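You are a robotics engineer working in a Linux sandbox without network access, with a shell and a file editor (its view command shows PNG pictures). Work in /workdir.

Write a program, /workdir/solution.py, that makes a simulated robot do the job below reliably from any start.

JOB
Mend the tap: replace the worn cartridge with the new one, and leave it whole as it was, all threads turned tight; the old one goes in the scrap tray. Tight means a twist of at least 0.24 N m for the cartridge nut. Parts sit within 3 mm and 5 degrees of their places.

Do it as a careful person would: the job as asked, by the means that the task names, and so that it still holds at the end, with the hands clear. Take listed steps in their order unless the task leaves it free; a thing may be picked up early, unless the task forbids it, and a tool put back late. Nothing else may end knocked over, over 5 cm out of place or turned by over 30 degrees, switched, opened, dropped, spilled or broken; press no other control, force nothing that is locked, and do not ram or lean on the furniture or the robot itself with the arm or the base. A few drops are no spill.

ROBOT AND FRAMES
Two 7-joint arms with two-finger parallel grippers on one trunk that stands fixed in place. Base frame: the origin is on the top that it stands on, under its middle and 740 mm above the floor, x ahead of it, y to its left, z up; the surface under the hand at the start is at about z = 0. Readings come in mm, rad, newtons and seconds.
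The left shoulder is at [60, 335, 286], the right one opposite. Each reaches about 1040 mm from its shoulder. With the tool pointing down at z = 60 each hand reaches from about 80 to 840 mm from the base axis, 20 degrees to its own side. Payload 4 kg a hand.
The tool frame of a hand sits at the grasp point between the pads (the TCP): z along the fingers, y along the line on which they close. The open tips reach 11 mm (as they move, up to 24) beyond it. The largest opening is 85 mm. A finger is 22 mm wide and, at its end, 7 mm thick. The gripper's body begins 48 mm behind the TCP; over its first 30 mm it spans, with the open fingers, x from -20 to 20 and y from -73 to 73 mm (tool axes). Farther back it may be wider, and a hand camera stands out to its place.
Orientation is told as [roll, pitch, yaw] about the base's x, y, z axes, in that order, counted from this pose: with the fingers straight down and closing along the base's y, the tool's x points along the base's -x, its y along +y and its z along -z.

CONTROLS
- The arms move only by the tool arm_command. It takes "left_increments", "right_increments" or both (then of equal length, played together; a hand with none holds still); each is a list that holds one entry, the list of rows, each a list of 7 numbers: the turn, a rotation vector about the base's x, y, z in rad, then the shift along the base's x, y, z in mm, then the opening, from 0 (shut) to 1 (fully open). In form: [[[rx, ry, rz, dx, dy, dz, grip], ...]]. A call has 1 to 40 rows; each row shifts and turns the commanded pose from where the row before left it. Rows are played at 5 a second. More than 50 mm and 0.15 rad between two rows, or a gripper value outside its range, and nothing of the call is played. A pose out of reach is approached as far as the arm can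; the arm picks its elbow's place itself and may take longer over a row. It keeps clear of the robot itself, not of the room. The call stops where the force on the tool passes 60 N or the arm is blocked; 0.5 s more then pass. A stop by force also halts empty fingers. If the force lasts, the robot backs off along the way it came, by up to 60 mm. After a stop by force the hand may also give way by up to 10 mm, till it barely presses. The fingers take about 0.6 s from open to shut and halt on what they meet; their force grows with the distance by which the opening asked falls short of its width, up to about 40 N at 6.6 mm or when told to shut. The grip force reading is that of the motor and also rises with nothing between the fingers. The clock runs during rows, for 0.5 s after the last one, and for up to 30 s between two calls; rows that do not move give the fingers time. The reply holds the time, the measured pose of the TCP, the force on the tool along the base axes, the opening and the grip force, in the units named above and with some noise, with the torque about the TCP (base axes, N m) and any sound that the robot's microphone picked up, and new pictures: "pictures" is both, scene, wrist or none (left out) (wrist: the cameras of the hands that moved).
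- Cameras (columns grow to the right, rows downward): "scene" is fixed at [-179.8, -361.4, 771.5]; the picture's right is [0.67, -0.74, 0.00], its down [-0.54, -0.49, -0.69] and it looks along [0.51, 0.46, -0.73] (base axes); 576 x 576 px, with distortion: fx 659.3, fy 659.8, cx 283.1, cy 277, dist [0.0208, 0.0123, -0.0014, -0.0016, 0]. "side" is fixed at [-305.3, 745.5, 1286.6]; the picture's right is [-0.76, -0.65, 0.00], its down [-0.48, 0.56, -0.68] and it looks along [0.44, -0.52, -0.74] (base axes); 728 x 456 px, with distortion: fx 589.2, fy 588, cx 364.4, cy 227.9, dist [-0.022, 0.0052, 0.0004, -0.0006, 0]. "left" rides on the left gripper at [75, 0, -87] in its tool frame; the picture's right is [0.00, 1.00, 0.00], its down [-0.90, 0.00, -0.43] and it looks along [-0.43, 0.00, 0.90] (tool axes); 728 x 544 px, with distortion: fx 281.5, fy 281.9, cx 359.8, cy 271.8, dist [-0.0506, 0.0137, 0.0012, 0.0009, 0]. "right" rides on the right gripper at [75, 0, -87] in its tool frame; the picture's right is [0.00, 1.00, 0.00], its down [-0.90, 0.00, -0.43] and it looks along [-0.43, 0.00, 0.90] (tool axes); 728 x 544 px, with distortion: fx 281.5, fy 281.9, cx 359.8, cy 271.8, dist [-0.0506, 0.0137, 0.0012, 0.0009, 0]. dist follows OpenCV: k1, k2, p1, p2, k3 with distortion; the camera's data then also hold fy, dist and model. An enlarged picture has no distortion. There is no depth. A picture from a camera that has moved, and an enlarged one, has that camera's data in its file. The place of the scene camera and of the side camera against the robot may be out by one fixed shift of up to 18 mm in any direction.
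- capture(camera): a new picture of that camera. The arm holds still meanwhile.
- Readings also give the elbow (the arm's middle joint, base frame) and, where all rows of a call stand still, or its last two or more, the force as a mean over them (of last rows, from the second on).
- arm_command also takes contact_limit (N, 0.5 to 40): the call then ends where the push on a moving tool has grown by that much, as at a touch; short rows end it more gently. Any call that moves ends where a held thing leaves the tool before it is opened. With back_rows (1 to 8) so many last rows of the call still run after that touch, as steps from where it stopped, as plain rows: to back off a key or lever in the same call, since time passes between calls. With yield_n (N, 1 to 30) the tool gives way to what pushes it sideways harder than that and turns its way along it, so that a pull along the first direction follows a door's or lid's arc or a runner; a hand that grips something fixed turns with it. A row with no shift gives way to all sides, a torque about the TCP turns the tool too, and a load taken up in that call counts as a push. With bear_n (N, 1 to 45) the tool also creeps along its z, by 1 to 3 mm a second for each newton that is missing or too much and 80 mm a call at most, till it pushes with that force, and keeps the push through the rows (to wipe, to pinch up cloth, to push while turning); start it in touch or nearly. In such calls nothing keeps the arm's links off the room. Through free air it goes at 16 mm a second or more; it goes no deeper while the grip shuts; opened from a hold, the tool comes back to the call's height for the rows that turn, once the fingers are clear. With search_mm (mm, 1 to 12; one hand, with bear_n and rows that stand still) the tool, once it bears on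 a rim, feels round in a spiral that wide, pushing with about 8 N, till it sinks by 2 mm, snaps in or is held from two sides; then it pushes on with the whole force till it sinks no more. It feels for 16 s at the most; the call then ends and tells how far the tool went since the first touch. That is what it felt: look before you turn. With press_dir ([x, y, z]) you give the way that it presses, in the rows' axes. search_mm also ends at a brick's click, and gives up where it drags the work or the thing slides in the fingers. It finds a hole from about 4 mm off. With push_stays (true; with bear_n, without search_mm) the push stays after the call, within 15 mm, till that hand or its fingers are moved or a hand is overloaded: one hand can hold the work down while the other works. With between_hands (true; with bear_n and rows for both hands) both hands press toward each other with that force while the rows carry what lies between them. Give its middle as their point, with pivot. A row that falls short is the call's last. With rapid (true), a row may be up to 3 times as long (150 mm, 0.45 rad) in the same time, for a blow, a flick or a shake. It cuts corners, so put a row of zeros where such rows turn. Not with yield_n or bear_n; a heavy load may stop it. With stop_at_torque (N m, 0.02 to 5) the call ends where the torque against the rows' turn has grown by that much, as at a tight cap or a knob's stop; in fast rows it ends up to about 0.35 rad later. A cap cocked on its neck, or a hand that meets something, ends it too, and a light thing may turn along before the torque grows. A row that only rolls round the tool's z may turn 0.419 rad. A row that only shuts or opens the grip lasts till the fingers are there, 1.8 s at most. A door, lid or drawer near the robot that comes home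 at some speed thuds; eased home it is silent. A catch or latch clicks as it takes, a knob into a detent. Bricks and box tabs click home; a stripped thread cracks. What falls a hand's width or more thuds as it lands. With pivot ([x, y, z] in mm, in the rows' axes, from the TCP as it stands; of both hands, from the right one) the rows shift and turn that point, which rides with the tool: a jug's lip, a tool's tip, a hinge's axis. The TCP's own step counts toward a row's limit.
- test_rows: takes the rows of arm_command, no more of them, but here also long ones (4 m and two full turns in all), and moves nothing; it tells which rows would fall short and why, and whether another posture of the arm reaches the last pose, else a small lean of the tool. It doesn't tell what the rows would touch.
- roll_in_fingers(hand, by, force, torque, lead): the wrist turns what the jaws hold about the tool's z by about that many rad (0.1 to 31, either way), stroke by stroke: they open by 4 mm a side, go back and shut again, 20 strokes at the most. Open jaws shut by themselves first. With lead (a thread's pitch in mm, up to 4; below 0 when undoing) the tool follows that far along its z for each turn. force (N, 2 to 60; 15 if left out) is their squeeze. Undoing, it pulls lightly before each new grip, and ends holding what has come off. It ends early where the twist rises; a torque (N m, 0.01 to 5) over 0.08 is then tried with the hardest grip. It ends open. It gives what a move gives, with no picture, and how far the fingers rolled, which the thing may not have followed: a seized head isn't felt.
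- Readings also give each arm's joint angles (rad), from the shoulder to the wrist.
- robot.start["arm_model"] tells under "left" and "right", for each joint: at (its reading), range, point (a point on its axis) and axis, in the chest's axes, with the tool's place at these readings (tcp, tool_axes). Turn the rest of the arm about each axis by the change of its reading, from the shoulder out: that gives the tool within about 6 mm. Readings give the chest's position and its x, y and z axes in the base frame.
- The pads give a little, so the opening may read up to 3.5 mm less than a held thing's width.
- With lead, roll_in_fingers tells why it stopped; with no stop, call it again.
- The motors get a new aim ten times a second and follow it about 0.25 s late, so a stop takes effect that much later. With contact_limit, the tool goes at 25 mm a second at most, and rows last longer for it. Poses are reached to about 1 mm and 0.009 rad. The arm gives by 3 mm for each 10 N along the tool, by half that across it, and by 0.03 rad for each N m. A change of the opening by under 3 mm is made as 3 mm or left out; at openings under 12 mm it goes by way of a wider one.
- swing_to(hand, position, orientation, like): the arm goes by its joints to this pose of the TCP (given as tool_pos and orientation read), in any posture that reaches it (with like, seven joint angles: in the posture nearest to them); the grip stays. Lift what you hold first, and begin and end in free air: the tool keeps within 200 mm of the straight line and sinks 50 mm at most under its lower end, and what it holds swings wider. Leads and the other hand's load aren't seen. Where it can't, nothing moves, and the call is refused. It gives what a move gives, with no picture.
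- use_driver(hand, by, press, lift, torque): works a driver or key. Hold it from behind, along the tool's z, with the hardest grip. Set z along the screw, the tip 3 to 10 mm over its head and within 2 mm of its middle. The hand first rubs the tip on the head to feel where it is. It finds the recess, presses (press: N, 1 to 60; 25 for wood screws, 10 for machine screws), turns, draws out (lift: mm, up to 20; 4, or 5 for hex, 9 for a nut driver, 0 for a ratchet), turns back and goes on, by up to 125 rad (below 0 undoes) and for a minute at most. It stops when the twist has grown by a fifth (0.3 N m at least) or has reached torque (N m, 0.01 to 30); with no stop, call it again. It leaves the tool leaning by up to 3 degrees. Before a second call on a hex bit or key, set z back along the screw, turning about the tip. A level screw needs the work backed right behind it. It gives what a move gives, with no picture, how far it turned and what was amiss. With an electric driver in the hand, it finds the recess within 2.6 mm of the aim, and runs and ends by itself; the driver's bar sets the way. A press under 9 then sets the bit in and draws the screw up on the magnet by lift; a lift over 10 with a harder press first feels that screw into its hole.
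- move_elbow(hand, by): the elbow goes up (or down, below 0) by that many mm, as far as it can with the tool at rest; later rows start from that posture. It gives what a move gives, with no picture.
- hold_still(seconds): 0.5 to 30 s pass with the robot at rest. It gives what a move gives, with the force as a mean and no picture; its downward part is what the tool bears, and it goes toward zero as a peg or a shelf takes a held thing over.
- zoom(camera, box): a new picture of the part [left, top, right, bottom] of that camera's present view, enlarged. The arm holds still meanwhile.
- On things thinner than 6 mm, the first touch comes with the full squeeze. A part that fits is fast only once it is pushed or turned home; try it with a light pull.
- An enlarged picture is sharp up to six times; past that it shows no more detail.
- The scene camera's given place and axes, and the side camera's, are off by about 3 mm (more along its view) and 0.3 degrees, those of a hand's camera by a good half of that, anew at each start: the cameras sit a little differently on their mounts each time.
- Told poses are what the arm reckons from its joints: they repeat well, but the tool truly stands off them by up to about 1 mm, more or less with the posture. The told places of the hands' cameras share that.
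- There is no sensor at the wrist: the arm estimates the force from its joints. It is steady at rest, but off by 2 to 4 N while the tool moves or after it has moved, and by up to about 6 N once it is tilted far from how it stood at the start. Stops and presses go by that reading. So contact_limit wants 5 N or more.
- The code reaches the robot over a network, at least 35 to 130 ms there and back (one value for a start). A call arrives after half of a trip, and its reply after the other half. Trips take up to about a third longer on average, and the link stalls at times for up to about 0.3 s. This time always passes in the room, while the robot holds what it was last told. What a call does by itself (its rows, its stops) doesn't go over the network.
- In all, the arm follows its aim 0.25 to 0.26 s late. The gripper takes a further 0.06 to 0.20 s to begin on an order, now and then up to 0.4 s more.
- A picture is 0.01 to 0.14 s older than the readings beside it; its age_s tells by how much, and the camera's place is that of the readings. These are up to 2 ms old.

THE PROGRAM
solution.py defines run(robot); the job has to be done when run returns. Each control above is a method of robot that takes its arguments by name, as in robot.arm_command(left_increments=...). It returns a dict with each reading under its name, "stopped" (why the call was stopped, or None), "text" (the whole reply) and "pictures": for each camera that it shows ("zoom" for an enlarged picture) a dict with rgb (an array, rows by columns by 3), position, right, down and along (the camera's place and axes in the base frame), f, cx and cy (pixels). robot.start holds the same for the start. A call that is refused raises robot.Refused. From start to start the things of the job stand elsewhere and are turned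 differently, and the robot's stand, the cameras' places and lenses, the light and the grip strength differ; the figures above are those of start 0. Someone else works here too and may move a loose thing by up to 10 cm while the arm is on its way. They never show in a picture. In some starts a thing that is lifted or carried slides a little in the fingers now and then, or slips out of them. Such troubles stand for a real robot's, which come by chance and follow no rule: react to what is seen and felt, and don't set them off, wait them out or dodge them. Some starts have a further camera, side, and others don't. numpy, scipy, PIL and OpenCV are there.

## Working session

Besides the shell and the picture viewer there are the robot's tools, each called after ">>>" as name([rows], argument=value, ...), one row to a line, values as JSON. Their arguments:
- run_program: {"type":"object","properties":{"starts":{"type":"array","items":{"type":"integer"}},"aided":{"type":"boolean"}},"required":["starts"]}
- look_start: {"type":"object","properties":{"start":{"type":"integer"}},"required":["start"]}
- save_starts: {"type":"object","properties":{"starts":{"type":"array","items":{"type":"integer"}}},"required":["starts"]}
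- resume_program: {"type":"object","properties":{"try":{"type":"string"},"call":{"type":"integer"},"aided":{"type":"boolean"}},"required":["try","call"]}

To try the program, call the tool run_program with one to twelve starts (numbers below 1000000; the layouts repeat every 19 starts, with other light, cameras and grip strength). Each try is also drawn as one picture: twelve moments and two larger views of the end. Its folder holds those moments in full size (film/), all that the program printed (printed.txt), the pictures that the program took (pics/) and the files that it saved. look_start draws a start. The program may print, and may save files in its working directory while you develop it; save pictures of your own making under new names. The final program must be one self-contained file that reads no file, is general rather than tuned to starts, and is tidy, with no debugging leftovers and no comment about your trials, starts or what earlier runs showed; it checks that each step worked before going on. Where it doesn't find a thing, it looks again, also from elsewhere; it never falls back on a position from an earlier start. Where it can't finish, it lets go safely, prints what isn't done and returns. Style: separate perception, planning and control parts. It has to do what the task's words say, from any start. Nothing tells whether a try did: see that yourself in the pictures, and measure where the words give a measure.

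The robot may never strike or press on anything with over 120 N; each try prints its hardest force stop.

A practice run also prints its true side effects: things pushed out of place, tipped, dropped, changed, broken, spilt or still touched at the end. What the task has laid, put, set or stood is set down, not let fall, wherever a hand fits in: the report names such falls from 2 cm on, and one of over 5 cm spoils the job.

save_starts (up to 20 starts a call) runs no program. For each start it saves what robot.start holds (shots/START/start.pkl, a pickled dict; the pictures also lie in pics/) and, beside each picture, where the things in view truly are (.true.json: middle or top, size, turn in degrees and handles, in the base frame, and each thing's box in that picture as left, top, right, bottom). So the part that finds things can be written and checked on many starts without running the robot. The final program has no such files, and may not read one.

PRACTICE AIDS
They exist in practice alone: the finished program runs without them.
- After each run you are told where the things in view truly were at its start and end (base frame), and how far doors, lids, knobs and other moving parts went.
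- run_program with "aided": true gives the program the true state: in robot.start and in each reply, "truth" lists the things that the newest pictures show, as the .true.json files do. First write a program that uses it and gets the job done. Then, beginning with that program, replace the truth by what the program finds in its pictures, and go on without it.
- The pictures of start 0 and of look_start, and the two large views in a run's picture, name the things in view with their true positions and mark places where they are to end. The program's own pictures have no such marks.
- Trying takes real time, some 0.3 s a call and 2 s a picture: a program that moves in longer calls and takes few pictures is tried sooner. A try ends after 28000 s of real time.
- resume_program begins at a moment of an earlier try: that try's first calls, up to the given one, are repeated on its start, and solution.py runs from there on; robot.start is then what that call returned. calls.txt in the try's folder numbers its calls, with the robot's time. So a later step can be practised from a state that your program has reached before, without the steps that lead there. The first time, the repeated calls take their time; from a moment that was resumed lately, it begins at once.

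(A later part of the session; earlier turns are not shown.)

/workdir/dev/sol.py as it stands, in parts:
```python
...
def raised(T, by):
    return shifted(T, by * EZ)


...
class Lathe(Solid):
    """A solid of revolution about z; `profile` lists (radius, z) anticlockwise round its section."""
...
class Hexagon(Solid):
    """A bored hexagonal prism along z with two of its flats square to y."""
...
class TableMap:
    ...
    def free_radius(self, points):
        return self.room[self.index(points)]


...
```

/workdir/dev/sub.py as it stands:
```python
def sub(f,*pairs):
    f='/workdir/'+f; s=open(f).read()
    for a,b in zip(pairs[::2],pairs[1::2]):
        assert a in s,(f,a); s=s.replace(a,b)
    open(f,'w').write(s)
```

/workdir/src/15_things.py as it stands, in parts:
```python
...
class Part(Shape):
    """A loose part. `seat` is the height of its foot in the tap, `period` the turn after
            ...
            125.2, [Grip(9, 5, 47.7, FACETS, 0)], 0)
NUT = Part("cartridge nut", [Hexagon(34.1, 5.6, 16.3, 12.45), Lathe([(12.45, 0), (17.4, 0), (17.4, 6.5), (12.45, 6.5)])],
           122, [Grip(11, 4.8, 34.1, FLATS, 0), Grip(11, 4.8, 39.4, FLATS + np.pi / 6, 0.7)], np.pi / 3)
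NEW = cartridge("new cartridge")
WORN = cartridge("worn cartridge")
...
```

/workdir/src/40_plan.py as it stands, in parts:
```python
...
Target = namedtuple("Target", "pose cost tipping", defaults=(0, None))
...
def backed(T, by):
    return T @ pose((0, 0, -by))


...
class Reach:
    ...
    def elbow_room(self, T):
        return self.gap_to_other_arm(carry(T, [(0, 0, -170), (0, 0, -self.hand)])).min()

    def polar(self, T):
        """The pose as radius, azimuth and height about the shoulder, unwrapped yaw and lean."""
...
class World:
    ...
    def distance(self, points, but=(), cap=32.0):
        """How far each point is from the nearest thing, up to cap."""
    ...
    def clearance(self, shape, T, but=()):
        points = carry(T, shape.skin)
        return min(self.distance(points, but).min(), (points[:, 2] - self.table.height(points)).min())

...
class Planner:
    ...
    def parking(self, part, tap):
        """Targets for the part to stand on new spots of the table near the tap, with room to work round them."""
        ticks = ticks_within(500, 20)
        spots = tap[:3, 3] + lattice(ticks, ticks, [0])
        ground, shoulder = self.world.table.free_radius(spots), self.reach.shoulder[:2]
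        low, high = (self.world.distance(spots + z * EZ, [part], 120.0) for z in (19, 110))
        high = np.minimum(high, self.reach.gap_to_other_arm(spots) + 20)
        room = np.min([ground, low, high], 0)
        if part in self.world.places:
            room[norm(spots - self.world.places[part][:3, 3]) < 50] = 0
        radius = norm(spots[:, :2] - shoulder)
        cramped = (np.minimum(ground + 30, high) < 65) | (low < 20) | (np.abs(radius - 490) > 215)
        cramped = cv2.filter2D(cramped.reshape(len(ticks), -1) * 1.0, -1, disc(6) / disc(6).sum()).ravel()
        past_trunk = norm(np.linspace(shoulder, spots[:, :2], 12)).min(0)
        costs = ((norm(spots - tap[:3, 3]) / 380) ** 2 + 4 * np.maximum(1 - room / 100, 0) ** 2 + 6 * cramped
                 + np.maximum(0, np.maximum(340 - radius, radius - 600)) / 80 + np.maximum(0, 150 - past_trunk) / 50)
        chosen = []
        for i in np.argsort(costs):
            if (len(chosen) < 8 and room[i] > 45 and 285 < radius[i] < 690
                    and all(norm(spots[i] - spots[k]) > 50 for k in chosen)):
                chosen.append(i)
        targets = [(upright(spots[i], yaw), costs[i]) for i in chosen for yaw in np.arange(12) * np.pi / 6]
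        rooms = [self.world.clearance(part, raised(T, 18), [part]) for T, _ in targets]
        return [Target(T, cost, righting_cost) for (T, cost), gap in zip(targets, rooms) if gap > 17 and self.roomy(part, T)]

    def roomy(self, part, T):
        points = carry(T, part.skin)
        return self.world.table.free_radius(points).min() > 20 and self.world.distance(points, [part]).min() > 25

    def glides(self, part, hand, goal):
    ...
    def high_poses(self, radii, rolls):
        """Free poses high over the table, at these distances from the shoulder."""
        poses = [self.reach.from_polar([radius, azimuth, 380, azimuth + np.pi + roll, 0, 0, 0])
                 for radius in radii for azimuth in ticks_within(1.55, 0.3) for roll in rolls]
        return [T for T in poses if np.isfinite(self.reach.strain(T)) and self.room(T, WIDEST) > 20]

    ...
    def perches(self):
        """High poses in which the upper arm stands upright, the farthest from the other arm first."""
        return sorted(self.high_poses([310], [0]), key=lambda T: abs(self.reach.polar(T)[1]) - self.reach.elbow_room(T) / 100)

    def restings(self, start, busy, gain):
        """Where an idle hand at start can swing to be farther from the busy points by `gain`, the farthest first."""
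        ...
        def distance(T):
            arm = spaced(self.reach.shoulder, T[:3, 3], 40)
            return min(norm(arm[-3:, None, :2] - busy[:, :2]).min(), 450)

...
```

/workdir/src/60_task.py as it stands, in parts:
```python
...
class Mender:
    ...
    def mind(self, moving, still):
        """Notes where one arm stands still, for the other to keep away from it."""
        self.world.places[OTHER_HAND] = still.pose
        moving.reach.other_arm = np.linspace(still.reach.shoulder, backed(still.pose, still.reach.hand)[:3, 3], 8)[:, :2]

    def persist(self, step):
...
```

```bash
cd /workdir; python3 - <<'E'
import sys; sys.path.insert(0,'dev')
from sub import sub
sub('src/15_things.py',
'''NUT = Part("cartridge nut", [Hexagon(34.1, 5.6, 16.3, 12.45), Lathe([(12.45, 0), (17.4, 0), (17.4, 6.5), (12.45, 6.5)])],
''','''NUT = Part("cartridge nut",
           [Hexagon(34.1, 5.6, 16.3, 12.45), Lathe([(12.45, 0), (17.4, 0), (17.4, 6.5), (12.45, 6.5)])],
''')
sub('src/40_plan.py',
'''        rooms = [self.world.clearance(part, raised(T, 18), [part]) for T, _ in targets]
        return [Target(T, cost, righting_cost) for (T, cost), gap in zip(targets, rooms) if gap > 17 and self.roomy(part, T)]
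''','''        return [Target(T, cost, righting_cost) for T, cost in targets if self.roomy(part, T)]
''',
'''        return self.world.table.free_radius(points).min() > 20 and self.world.distance(points, [part]).min() > 25
''','''        return (self.world.clearance(part, raised(T, 18), [part]) > 17
                and self.world.table.free_radius(points).min() > 20 and self.world.distance(points, [part]).min() > 25)
''',
'''        return sorted(self.high_poses([310], [0]), key=lambda T: abs(self.reach.polar(T)[1]) - self.reach.elbow_room(T) / 100)
''','''        return sorted(self.high_poses([310], [0]),
                      key=lambda T: abs(self.reach.polar(T)[1]) - self.reach.elbow_room(T) / 100)
''')
sub('src/60_task.py',
'''        moving.reach.other_arm = np.linspace(still.reach.shoulder, backed(still.pose, still.reach.hand)[:3, 3], 8)[:, :2]
''','''        wrist = backed(still.pose, still.reach.hand)[:3, 3]
        moving.reach.other_arm = np.linspace(still.reach.shoulder, wrist, 8)[:, :2]
''')
E
./build.sh; awk 'length>120 {print FILENAME":"FNR": "length}' src/*.py; rm -rf dev/src_049; cp -r src dev/src_049; rm -rf runs/046_start78/pics runs/03[256]_*/pics runs/038_*/pics; df -h . | tail -1
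```

```text
/dev/vda        252G   20G   62G  25% /
```

>>> run_program(starts=[80,81,82,83,84,85,86])

```text
start 80: the program ran to its end; ended at 576 s after 360 calls; force stops 0; side effects: none; picture: runs/049_start80/film.png
truly, at the start (base frame, mm): new cartridge middle [499.0, -266.0, 34.0], turned 74.0 degrees; dome cover middle [270.0, -30.0, 134.0], turned -90.0 degrees; tap lever middle [239.0, -30.0, 160.0], turned -90.0 degrees; scrap top [53.0, -142.0, 4.0], turned -105.0 degrees; leaflet middle [582.0, 164.0, 133.0], turned -79.0 degrees
truly, at the end (base frame, mm): new cartridge middle [270.0, -30.0, 121.0], turned -89.0 degrees; dome cover middle [270.0, -30.0, 134.0], turned -82.0 degrees; tap lever middle [239.0, -29.0, 160.0], turned -91.0 degrees; worn cartridge middle [52.0, -139.0, 38.0], turned -62.0 degrees; scrap top [53.0, -142.0, 4.0], turned -105.0 degrees; scrap tray middle [53.0, -142.0, 15.0], turned -105.0 degrees; leaflet middle [582.0, 164.0, 133.0], turned -79.0 degrees
Trying again: the fingers did not close on the new cartridge as they should.
The tap is mended.
real 880s cpu 47s calls 252 mem 463 MB

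start 81: the program ran to its end; ended at 533 s after 349 calls; force stops 0; side effects: none; picture: runs/049_start81/film.png
truly, at the start (base frame, mm): new cartridge middle [339.0, -117.0, 34.0], turned 54.0 degrees; dome cover middle [320.0, 20.0, 134.0], turned -90.0 degrees; tap lever middle [289.0, 20.0, 160.0], turned -90.0 degrees; scrap top [149.0, -21.0, 4.0], turned -72.0 degrees; leaflet middle [575.0, 222.0, 133.0], turned -98.0 degrees
truly, at the end (base frame, mm): new cartridge middle [320.0, 19.0, 121.0], turned -91.0 degrees; dome cover middle [320.0, 20.0, 134.0], turned -98.0 degrees; tap lever middle [289.0, 20.0, 160.0], turned -90.0 degrees; worn cartridge middle [149.0, -22.0, 38.0], turned -118.0 degrees; scrap top [149.0, -21.0, 4.0], turned -72.0 degrees; scrap tray middle [149.0, -21.0, 15.0], turned -72.0 degrees; leaflet middle [575.0, 222.0, 133.0], turned -98.0 degrees
Trying again: the dome cover can't be put there as it is held.
The tap is mended.
real 831s cpu 36s calls 252 mem 459 MB

start 82: the program ran to its end; ended at 702 s after 385 calls; force stops 0; side effects: none; picture: runs/049_start82/film.png
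truly, at the start (base frame, mm): new cartridge middle [272.0, -8.0, 34.0], turned -170.0 degrees; dome cover middle [320.0, 120.0, 134.0], turned -90.0 degrees; tap lever middle [289.0, 120.0, 160.0], turned -90.0 degrees; scrap top [194.0, -139.0, 4.0], turned -63.0 degrees; leaflet middle [563.0, 340.0, 133.0], turned -83.0 degrees
truly, at the end (base frame, mm): new cartridge middle [320.0, 120.0, 121.0], turned -91.0 degrees; cartridge nut middle [320.0, 120.0, 130.0], turned -108.0 degrees; dome cover middle [320.0, 120.0, 134.0], turned -96.0 degrees; tap lever middle [289.0, 120.0, 160.0], turned -91.0 degrees; worn cartridge middle [195.0, -140.0, 38.0], turned -105.0 degrees; scrap top [194.0, -139.0, 4.0], turned -63.0 degrees; leaflet middle [563.0, 340.0, 133.0], turned -83.0 degrees; scrap tray middle [194.0, -139.0, 15.0], turned -63.0 degrees
Trying again: the lever has slipped out of the fingers.
The tap is mended.
real 1203s cpu 271s calls 266 mem 459 MB

start 83: the program ran to its end; ended at 534 s after 332 calls; force stops 0; side effects: none; picture: runs/049_start83/film.png
truly, at the start (base frame, mm): new cartridge middle [526.0, -124.0, 34.0], turned 44.0 degrees; dome cover middle [320.0, 120.0, 134.0], turned -90.0 degrees; tap lever middle [289.0, 120.0, 160.0], turned -90.0 degrees; scrap top [163.0, -150.0, 4.0], turned -78.0 degrees; scrap tray middle [163.0, -150.0, 15.0], turned -78.0 degrees
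truly, at the end (base frame, mm): new cartridge middle [320.0, 120.0, 121.0], turned -93.0 degrees; dome cover middle [320.0, 120.0, 134.0], turned -96.0 degrees; tap lever middle [289.0, 120.0, 160.0], turned -89.0 degrees; worn cartridge middle [162.0, -153.0, 38.0], turned -120.0 degrees; scrap top [163.0, -150.0, 4.0], turned -78.0 degrees; leaflet middle [624.0, 337.0, 133.0], turned -102.0 degrees; scrap tray middle [163.0, -150.0, 15.0], turned -78.0 degrees
Trying again: the lever has slipped out of the fingers.
The tap is mended.
real 810s cpu 43s calls 238 mem 451 MB

start 84: the program ran to its end; ended at 547 s after 360 calls; force stops 0; side effects: none; picture: runs/049_start84/film.png
truly, at the start (base frame, mm): new cartridge middle [250.0, -147.0, 17.0], turned -138.0 degrees; dome cover middle [240.0, 71.0, 134.0], turned -135.0 degrees; tap lever middle [218.0, 93.0, 160.0], turned -135.0 degrees; scrap top [84.0, 164.0, 4.0], turned -114.0 degrees; leaflet middle [623.0, -31.0, 133.0], turned -141.0 degrees
truly, at the end (base frame, mm): new cartridge middle [240.0, 70.0, 121.0], turned -137.0 degrees; dome cover middle [240.0, 71.0, 134.0], turned -134.0 degrees; tap lever middle [218.0, 93.0, 160.0], turned -135.0 degrees; worn cartridge middle [84.0, 165.0, 38.0], turned -117.0 degrees; scrap top [84.0, 164.0, 4.0], turned -114.0 degrees; scrap tray middle [84.0, 164.0, 15.0], turned -114.0 degrees; leaflet middle [623.0, -31.0, 133.0], turned -141.0 degrees
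The tap is mended.
real 838s cpu 44s calls 258 mem 481 MB

start 85: the program ran to its end; ended at 492 s after 331 calls; force stops 0; side effects: none; picture: runs/049_start85/film.png
truly, at the start (base frame, mm): new cartridge middle [217.0, -106.0, 34.0], turned -130.0 degrees; dome cover middle [320.0, -80.0, 134.0], turned -90.0 degrees; tap lever middle [289.0, -80.0, 160.0], turned -90.0 degrees; scrap top [69.0, -157.0, 4.0], turned -101.0 degrees; leaflet middle [632.0, 102.0, 133.0], turned -99.0 degrees
truly, at the end (base frame, mm): new cartridge middle [320.0, -80.0, 121.0], turned -87.0 degrees; cartridge nut middle [320.0, -80.0, 130.0], turned -115.0 degrees; dome cover middle [320.0, -80.0, 134.0], turned -91.0 degrees; tap lever middle [289.0, -80.0, 160.0], turned -89.0 degrees; worn cartridge middle [70.0, -158.0, 38.0], turned -104.0 degrees; scrap top [69.0, -157.0, 4.0], turned -101.0 degrees; scrap tray middle [69.0, -157.0, 15.0], turned -101.0 degrees; leaflet middle [632.0, 102.0, 133.0], turned -99.0 degrees
The tap is mended.
real 771s cpu 33s calls 240 mem 461 MB

start 86: the program ran to its end; ended at 704 s after 428 calls; force stops 0; side effects: none; picture: runs/049_start86/film.png
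truly, at the start (base frame, mm): new cartridge middle [347.0, 77.0, 34.0], turned -86.0 degrees; dome cover middle [320.0, 220.0, 134.0], turned -90.0 degrees; tap lever middle [289.0, 220.0, 160.0], turned -90.0 degrees; scrap top [44.0, 169.0, 4.0], turned -79.0 degrees; leaflet middle [606.0, 405.0, 133.0], turned -100.0 degrees; pine offcut middle [660.0, -140.0, 10.0], turned -91.0 degrees
truly, at the end (base frame, mm): new cartridge middle [320.0, 220.0, 121.0], turned -87.0 degrees; dome cover middle [320.0, 220.0, 134.0], turned -94.0 degrees; tap lever middle [289.0, 221.0, 160.0], turned -91.0 degrees; worn cartridge middle [45.0, 169.0, 38.0], turned -76.0 degrees; scrap top [44.0, 169.0, 4.0], turned -79.0 degrees; leaflet middle [606.0, 405.0, 133.0], turned -100.0 degrees; scrap tray middle [44.0, 169.0, 15.0], turned -79.0 degrees
Trying again: the new cartridge has slipped out of the fingers.
Trying again: the cartridge nut has slipped out of the fingers.
Trying again: the fingers did not close on the lever as they should.
The tap is mended.
real 1030s cpu 83s calls 295 mem 455 MB
```

```bash
cd /workdir; grep -B14 -A22 "can't be put" runs/049_start81/log.txt | cut -c1-200; echo ======; grep "anyhow\|Trying\|== step" runs/049_start82/log.txt | cut -c1-150; echo =====;  grep -h "anyhow\|Trying" runs/049_start8[036]/log.txt | cut -c1-150
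```

```text
    t421 l arm_ {} (320.63 19.25 154.58|y-139.3 t0.0) w49.9 F[-0.3 -0.5 -2.7] q[ 1.28  0.44  0.56  1.9  -0.3   0.89 -1.27]  
    t422 l arm_ {} (321.03 19.25 215.08|y-139.3 t0.0) w49.9 F[-0.6 -0.5 -1. ] q[ 1.31  0.35  0.59  1.8  -0.23  1.06 -1.34]  
== step 6 done (screw the nut tight) call 267 t=422
  grasp ('DOME', ('w48 p0 c0.0', '(418.73 460.67 25.36|y-172.5 t0.0)')) [0.6s]
    t428 l arm_ {} (417.67 460.78 85.17|y-172.6 t0.2) w49.9 F[-0.1 -0.6  0.9] q[ 0.02  0.54  0.52  2.05 -0.43  0.65  0.65]  
    t429 l arm_ {} (417.67 460.68 85.17|y-172.6 t0.2) w64.0 F[-0.1 -0.6  0.9] q[ 0.02  0.54  0.52  2.05 -0.43  0.65  0.65]  
  #33 standing DOME (418.81 460.72 -0.00|y60.1 t0.0) s=0.71  [0.1s]
    t431 l arm_ {} (419.00 460.92 57.42|y-172.6 t0.0) w64.0 F[ 0.5 -0.5  1.6] q[-0.01  0.6   0.47  2.07 -0.48  0.58  0.69]  
    t433 l arm_ {'contact_limit': 9} (418.90 460.72 25.12|y-172.6 t0.3) w64.0 F[-0.3  0.2 -1.4] q[-0.05  0.68  0.42  2.08 -0.56  0.51  0.76]  
    t434 l arm_ {} (418.90 460.72 25.02|y-172.6 t0.3) w46.8 F[-0.6  0.3 -1.6] q[-0.05  0.68  0.42  2.08 -0.56  0.5   0.76]  
    t437 l arm_ {} (418.90 460.62 85.42|y-172.6 t0.2) w46.8 F[0.2 0.2 0. ] q[ 0.03  0.55  0.53  2.04 -0.43  0.67  0.65]  
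  #34 held DOME (418.81 460.61 60.38|y61.5 t0.6) s=0.76 moved [-0.28  0.04  0.06] [ 0.01  0.59 -1.51] [0.2s]
    t442 l arm_ {} (321.72 19.36 210.07|y127.5 t0.7) w46.4 F[-0.8  0.3 -0.8] q[ 1.    0.34  0.18  1.78 -0.07  1.04  0.12]  
  #35 held DOME (320.76 18.86 191.94|y0.1 t0.5) s=0.76 moved [ 0.13  0.   -6.47] [-0.01 -0.95  0.08] [0.2s]
Trying again: the dome cover can't be put there as it is held.
    t444 l arm_ {} (320.84 18.73 230.55|y127.6 t0.5) w46.4 F[-1.4  2.4  0.6] q[ 1.04  0.32  0.23  1.74 -0.08  1.1   0.13]  
  parking (96, [(259, -200, 2.2), (419, 460, 2.3), (419, 520, 2.5)]) [0.0s]
    t447 l arm_ {} (258.96 -199.72 83.84|y97.4 t0.4) w46.0 F[ 0.4 -0.2  0.3] q[ 1.23  0.83  0.04  1.34 -0.04  0.98  0.26]  
  #36 held DOME (258.37 -199.59 67.17|y-30.2 t0.4) s=0.72 moved [ 0.06  0.01 -2.66] [ 0.   -0.14  0.02] [0.3s]
    t449 l arm_ {} (260.36 -200.22 85.31|y97.3 t0.2) w46.0 F[-0.4  0.8  0. ] q[ 1.23  0.82  0.04  1.35 -0.04  0.97  0.27]  
  #37 held DOME (260.28 -200.68 69.69|y-30.0 t0.0) s=0.71 moved [-0.01 -0.    0.02] [ 0.    0.01 -0.07] [0.2s]
    t452 l arm_ {'contact_limit': 12} (259.27 -198.93 36.16|y97.3 t0.2) w46.0 F[-0.7 -0.7 -0.2] q[ 1.22  0.89  0.03  1.39 -0.04  0.86  0.27]  
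  #38 held DOME (259.21 -199.23 20.21|y-29.9 t0.0) s=0.76 moved [ 0.13  0.   -0.09] [ 0.    0.33 -0.28] [0.2s]
    t453 l arm_ {} (258.19 -200.21 36.48|y97.8 t0.2) w46.0 F[-0.5 -0.2  1.1] q[ 1.23  0.89  0.04  1.39 -0.04  0.87  0.25]  
    t454 l arm_ {} (260.98 -199.60 36.19|y97.3 t0.5) w46.0 F[-0.7  0.   1.1] q[ 1.22  0.9   0.03  1.38 -0.04  0.88  0.27]  
    t456 l arm_ {'contact_limit': 6} (258.38 -200.49 21.78|y97.2 t0.4) w46.0 F[-0.1  0.7 -0.4] q[ 1.23  0.92  0.04  1.38 -0.04  0.85  0.26]  
  lower_to -2.55 (258.34 -200.45 5.91|y-30.3 t0.0) [3.2s]
    t457 l arm_ {} (258.28 -200.29 21.68|y97.2 t0.4) w61.9 F[-0.3  0.5 -0.8] q[ 1.23  0.92  0.04  1.38 -0.04  0.85  0.26]  
    t459 l arm_ {} (258.88 -200.29 82.48|y97.2 t0.4) w61.9 F[ 0.8  2.1 -0.3] q[ 1.24  0.83  0.05  1.35 -0.05  0.98  0.27]  
  #39 standing DOME (257.34 -197.84 -0.00|y-30.0 t0.0) s=0.76  [0.1s]
  grasp ('DOME', ('w48 p0 c0.0', '(257.34 -197.84 25.36|y97.5 t0.0)')) [0.8s]
    t461 l arm_ {} (257.74 -197.72 85.60|y97.8 t0.2) w61.9 F[ 1.2  0.1 -1. ] q[ 1.24  0.81  0.05  1.37 -0.05  0.96  0.26]  
    t462 l arm_ {} (257.74 -197.72 85.50|y97.8 t0.2) w65.2 F[ 1.2  0.1 -1. ] q[ 1.24  0.81  0.05  1.37 -0.05  0.96  0.26]  
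  #40 standing DOME (257.28 -197.73 -0.00|y-29.9 t0.0) s=0.78  [0.1s]
    t464 l arm_ {} (256.85 -198.04 57.20|y97.3 t0.3) w65.2 F[-1.6  2.4  0.9] q[ 1.24  0.86  0.05  1.38 -0.04  0.91  0.26]  
    t466 l arm_ {'contact_limit': 9} (256.95 -197.84 25.51|y97.8 t0.1) w65.2 F[0.3 0.  1.1] q[ 1.23  0.9   0.04  1.41 -0.05  0.83  0.26]  
    t467 l arm_ {} (257.75 -197.54 25.40|y97.4 t0.1) w65.2 F[-1.5  1.   0.7] q[ 1.23  0.9   0.04  1.41 -0.04  0.83  0.27]  
======
  #1 anyhow NEW (272.83 -8.24 -0.71|y-77.2 t0.1) s=0.60  [1.0s]
== step 0 done (find the tap, the tray and the new cartridge) call 45 t=59
Trying again: the lever has slipped out of the fingers.
  #3 anyhow LEVER (377.87 102.17 168.59|y61.7 t92.9) s=0.31  [161.2s]
  #4 anyhow LEVER (41.69 115.63 21.81|y49.5 t90.0) s=0.44  [37.0s]
  #5 anyhow LEVER (41.51 115.66 21.74|y51.5 t90.2) s=0.47  [37.6s]
== step 1 done (take off the lever) call 95 t=209
== step 2 done (take off the dome cover) call 117 t=268
== step 3 done (unscrew the nut) call 185 t=388
== step 4 done (put the worn cartridge in the scrap tray) call 207 t=415
== step 5 done (put in the new cartridge) call 230 t=444
== step 6 done (screw the nut tight) call 299 t=566
== step 7 done (push on the dome cover) call 329 t=609
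  #42 anyhow LEVER (332.30 601.12 -0.98|y-109.9 t0.6) s=0.56  [7.2s]
== step 8 done (push on the lever) call 384 t=700
=====
  #1 anyhow NEW (498.85 -266.60 -0.52|y164.5 t0.3) s=0.68  [1.1s]
Trying again: the fingers did not close on the new cartridge as they should.
  #23 anyhow NEW (557.36 -285.23 29.08|y176.8 t116.1) s=0.15  [7.7s]
  #24 anyhow NEW (459.21 -315.64 -0.32|y161.0 t0.2) s=0.68  [1.2s]
  #1 anyhow NEW (526.24 -125.76 -0.74|y134.5 t0.3) s=0.68  [0.9s]
Trying again: the lever has slipped out of the fingers.
  #4 anyhow LEVER (541.77 607.68 -0.04|y-148.3 t0.5) s=0.67  [7.5s]
  #1 anyhow NEW (347.60 77.07 -0.36|y3.7 t0.1) s=0.71  [1.4s]
Trying again: the new cartridge has slipped out of the fingers.
  #24 anyhow NEW (349.02 77.69 -0.19|y3.1 t0.4) s=0.70  [1.1s]
Trying again: the cartridge nut has slipped out of the fingers.
  #31 anyhow NUT (185.17 80.53 -0.05|y-4.9 t0.1) s=0.69  [0.9s]
Trying again: the fingers did not close on the lever as they should.
  #44 anyhow LEVER (273.67 -40.40 7.40|y169.7 t85.3) s=0.21  [33.6s]
  #45 anyhow LEVER (312.61 20.29 -0.24|y81.5 t0.5) s=0.68  [8.2s]
```

>>> run_program(starts=[87,88,89,90,91,92,93])

```text
start 87: the program ran to its end; ended at 568 s after 354 calls; force stops 0; side effects: none; picture: runs/050_start87/film.png
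truly, at the start (base frame, mm): new cartridge middle [290.0, -115.0, 34.0], turned -21.0 degrees; dome cover middle [270.0, 70.0, 134.0], turned -90.0 degrees; tap lever middle [239.0, 70.0, 160.0], turned -90.0 degrees; scrap top [39.0, -166.0, 4.0], turned -113.0 degrees; leaflet middle [514.0, 272.0, 133.0], turned -80.0 degrees
truly, at the end (base frame, mm): new cartridge middle [270.0, 70.0, 121.0], turned -93.0 degrees; dome cover middle [270.0, 70.0, 134.0], turned -91.0 degrees; tap lever middle [239.0, 70.0, 160.0], turned -90.0 degrees; worn cartridge middle [43.0, -168.0, 38.0], turned -118.0 degrees; scrap top [39.0, -166.0, 4.0], turned -113.0 degrees; leaflet middle [514.0, 272.0, 133.0], turned -80.0 degrees; scrap tray middle [39.0, -166.0, 15.0], turned -113.0 degrees
Trying again: the new cartridge is not where it was.
The tap is mended.
real 1013s cpu 42s calls 249 mem 455 MB

start 88: the program ran to its end; ended at 627 s after 419 calls; force stops 0; side effects: none; picture: runs/050_start88/film.png
truly, at the start (base frame, mm): new cartridge middle [262.0, 59.0, 34.0], turned 15.0 degrees; dome cover middle [270.0, 270.0, 134.0], turned -90.0 degrees; tap lever middle [239.0, 270.0, 160.0], turned -90.0 degrees; scrap top [2.0, 151.0, 4.0], turned -55.0 degrees; leaflet middle [557.0, 454.0, 133.0], turned -105.0 degrees; pine offcut middle [610.0, -90.0, 10.0], turned -91.0 degrees
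truly, at the end (base frame, mm): new cartridge middle [270.0, 270.0, 121.0], turned -88.0 degrees; dome cover middle [270.0, 270.0, 134.0], turned 46.0 degrees; tap lever middle [239.0, 269.0, 160.0], turned -89.0 degrees; worn cartridge middle [4.0, 154.0, 38.0], turned -53.0 degrees; scrap top [2.0, 151.0, 4.0], turned -55.0 degrees; leaflet middle [557.0, 454.0, 133.0], turned -105.0 degrees; scrap tray middle [2.0, 151.0, 15.0], turned -55.0 degrees
Trying again: the dome cover has slipped out of the fingers.
Trying again: stopped in row 1 (right hand): the held thing left the tool; the commanded pose is now the measured one.
Trying again: the lever is not in its seat.
The tap is mended.
real 1198s cpu 42s calls 300 mem 449 MB

start 89: the program ran to its end; ended at 583 s after 355 calls; force stops 0; side effects: none; picture: runs/050_start89/film.png
truly, at the start (base frame, mm): new cartridge middle [448.0, -128.0, 34.0], turned 133.0 degrees; dome cover middle [320.0, 120.0, 134.0], turned -90.0 degrees; tap lever middle [289.0, 120.0, 160.0], turned -90.0 degrees; scrap top [171.0, -95.0, 4.0], turned -68.0 degrees; leaflet middle [578.0, 324.0, 133.0], turned -81.0 degrees; scrap tray middle [171.0, -95.0, 15.0], turned -68.0 degrees
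truly, at the end (base frame, mm): new cartridge middle [320.0, 120.0, 121.0], turned -90.0 degrees; dome cover middle [320.0, 120.0, 134.0], turned -97.0 degrees; tap lever middle [289.0, 119.0, 160.0], turned -89.0 degrees; worn cartridge middle [172.0, -96.0, 38.0], turned -109.0 degrees; scrap top [171.0, -95.0, 4.0], turned -68.0 degrees; leaflet middle [578.0, 324.0, 133.0], turned -81.0 degrees; scrap tray middle [171.0, -95.0, 15.0], turned -68.0 degrees
Trying again: the lever is not where it was.
The tap is mended.
real 1048s cpu 77s calls 248 mem 457 MB

start 90: the program ran to its end; ended at 59 s after 63 calls; force stops 0; side effects: none; picture: runs/050_start90/film.png
truly, at the start (base frame, mm): new cartridge middle [465.0, -266.0, 34.0], turned 57.0 degrees; dome cover middle [354.0, -184.0, 134.0], turned -45.0 degrees; tap lever middle [331.0, -206.0, 160.0], turned -45.0 degrees; scrap top [241.0, -477.0, 4.0], turned -41.0 degrees; leaflet middle [413.0, 130.0, 133.0], turned -49.0 degrees; scrap tray middle [241.0, -477.0, 15.0], turned -41.0 degrees
truly, at the end (base frame, mm): new cartridge middle [465.0, -266.0, 34.0], turned 57.0 degrees; dome cover middle [354.0, -184.0, 134.0], turned -45.0 degrees; tap lever middle [331.0, -206.0, 160.0], turned -45.0 degrees; scrap top [241.0, -477.0, 4.0], turned -41.0 degrees; leaflet middle [413.0, 130.0, 133.0], turned -49.0 degrees
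Trying again: the hand ended 2 mm and 0.74 rad from its aim.
Trying again: the hand ended 14 mm and 0.01 rad from its aim.
Trying again: the hand ended 7 mm and 0.01 rad from its aim.
Trying again: the hand ended 0 mm and 0.75 rad from its aim.
Trying again: the hand ended 13 mm and 0.01 rad from its aim.
Trying again: the hand ended 7 mm and 0.01 rad from its aim.
Trying again: the hand ended 2 mm and 0.74 rad from its aim.
Trying again: the hand ended 14 mm and 0.00 rad from its aim.
Trying again: the hand ended 7 mm and 0.01 rad from its aim.
Trying again: the hand ended 2 mm and 0.74 rad from its aim.
Could not find the tap, the tray and the new cartridge: it did not work in 10 tries.
real 116s cpu 5s calls 51 mem 295 MB

start 91: the program ran to its end; ended at 470 s after 317 calls; force stops 0; side effects: none; picture: runs/050_start91/film.png
truly, at the start (base frame, mm): new cartridge middle [230.0, -42.0, 34.0], turned 134.0 degrees; dome cover middle [320.0, 120.0, 134.0], turned -90.0 degrees; tap lever middle [289.0, 120.0, 160.0], turned -90.0 degrees; scrap top [112.0, -113.0, 4.0], turned -75.0 degrees; scrap tray middle [112.0, -113.0, 15.0], turned -75.0 degrees; leaflet middle [581.0, 312.0, 133.0], turned -93.0 degrees
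truly, at the end (base frame, mm): new cartridge middle [320.0, 120.0, 121.0], turned -89.0 degrees; cartridge nut middle [320.0, 120.0, 130.0], turned -130.0 degrees; dome cover middle [320.0, 120.0, 134.0], turned -91.0 degrees; tap lever middle [289.0, 121.0, 160.0], turned -91.0 degrees; worn cartridge middle [111.0, -115.0, 38.0], turned -116.0 degrees; scrap top [112.0, -113.0, 4.0], turned -75.0 degrees; leaflet middle [581.0, 312.0, 133.0], turned -93.0 degrees; scrap tray middle [112.0, -113.0, 15.0], turned -75.0 degrees
The tap is mended.
real 888s cpu 32s calls 231 mem 455 MB

start 92: the program ran to its end; ended at 500 s after 327 calls; force stops 0; side effects: none; picture: runs/050_start92/film.png
truly, at the start (base frame, mm): new cartridge middle [318.0, -118.0, 34.0], turned 51.0 degrees; dome cover middle [320.0, 20.0, 134.0], turned -90.0 degrees; tap lever middle [289.0, 20.0, 160.0], turned -90.0 degrees; scrap top [89.0, -145.0, 4.0], turned -90.0 degrees; leaflet middle [615.0, 228.0, 133.0], turned -101.0 degrees
truly, at the end (base frame, mm): new cartridge middle [320.0, 20.0, 121.0], turned -92.0 degrees; cartridge nut middle [320.0, 20.0, 130.0], turned -112.0 degrees; dome cover middle [320.0, 20.0, 134.0], turned -95.0 degrees; tap lever middle [289.0, 20.0, 160.0], turned -90.0 degrees; worn cartridge middle [87.0, -146.0, 38.0], turned -137.0 degrees; scrap top [89.0, -145.0, 4.0], turned -90.0 degrees; scrap tray middle [89.0, -145.0, 15.0], turned -90.0 degrees; leaflet middle [615.0, 228.0, 133.0], turned -101.0 degrees
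The tap is mended.
real 965s cpu 32s calls 239 mem 454 MB

start 93: the program ran to its end; ended at 558 s after 383 calls; force stops 0; side effects: none; picture: runs/050_start93/film.png
truly, at the start (base frame, mm): new cartridge middle [441.0, -120.0, 34.0], turned -93.0 degrees; dome cover middle [320.0, -80.0, 134.0], turned -90.0 degrees; tap lever middle [289.0, -80.0, 160.0], turned -90.0 degrees; scrap top [181.0, -165.0, 4.0], turned -88.0 degrees; pine offcut middle [660.0, -440.0, 10.0], turned -91.0 degrees; leaflet middle [616.0, 118.0, 133.0], turned -84.0 degrees
truly, at the end (base frame, mm): new cartridge middle [320.0, -80.0, 121.0], turned -93.0 degrees; dome cover middle [320.0, -80.0, 134.0], turned -97.0 degrees; tap lever middle [289.0, -80.0, 160.0], turned -90.0 degrees; worn cartridge middle [182.0, -167.0, 38.0], turned -91.0 degrees; scrap top [182.0, -165.0, 4.0], turned -88.0 degrees; scrap tray middle [182.0, -165.0, 15.0], turned -88.0 degrees; leaflet middle [616.0, 118.0, 133.0], turned -84.0 degrees
Trying again: the new cartridge stopped 2.8 mm short of its seat.
The tap is mended.
real 1089s cpu 39s calls 282 mem 463 MB
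```

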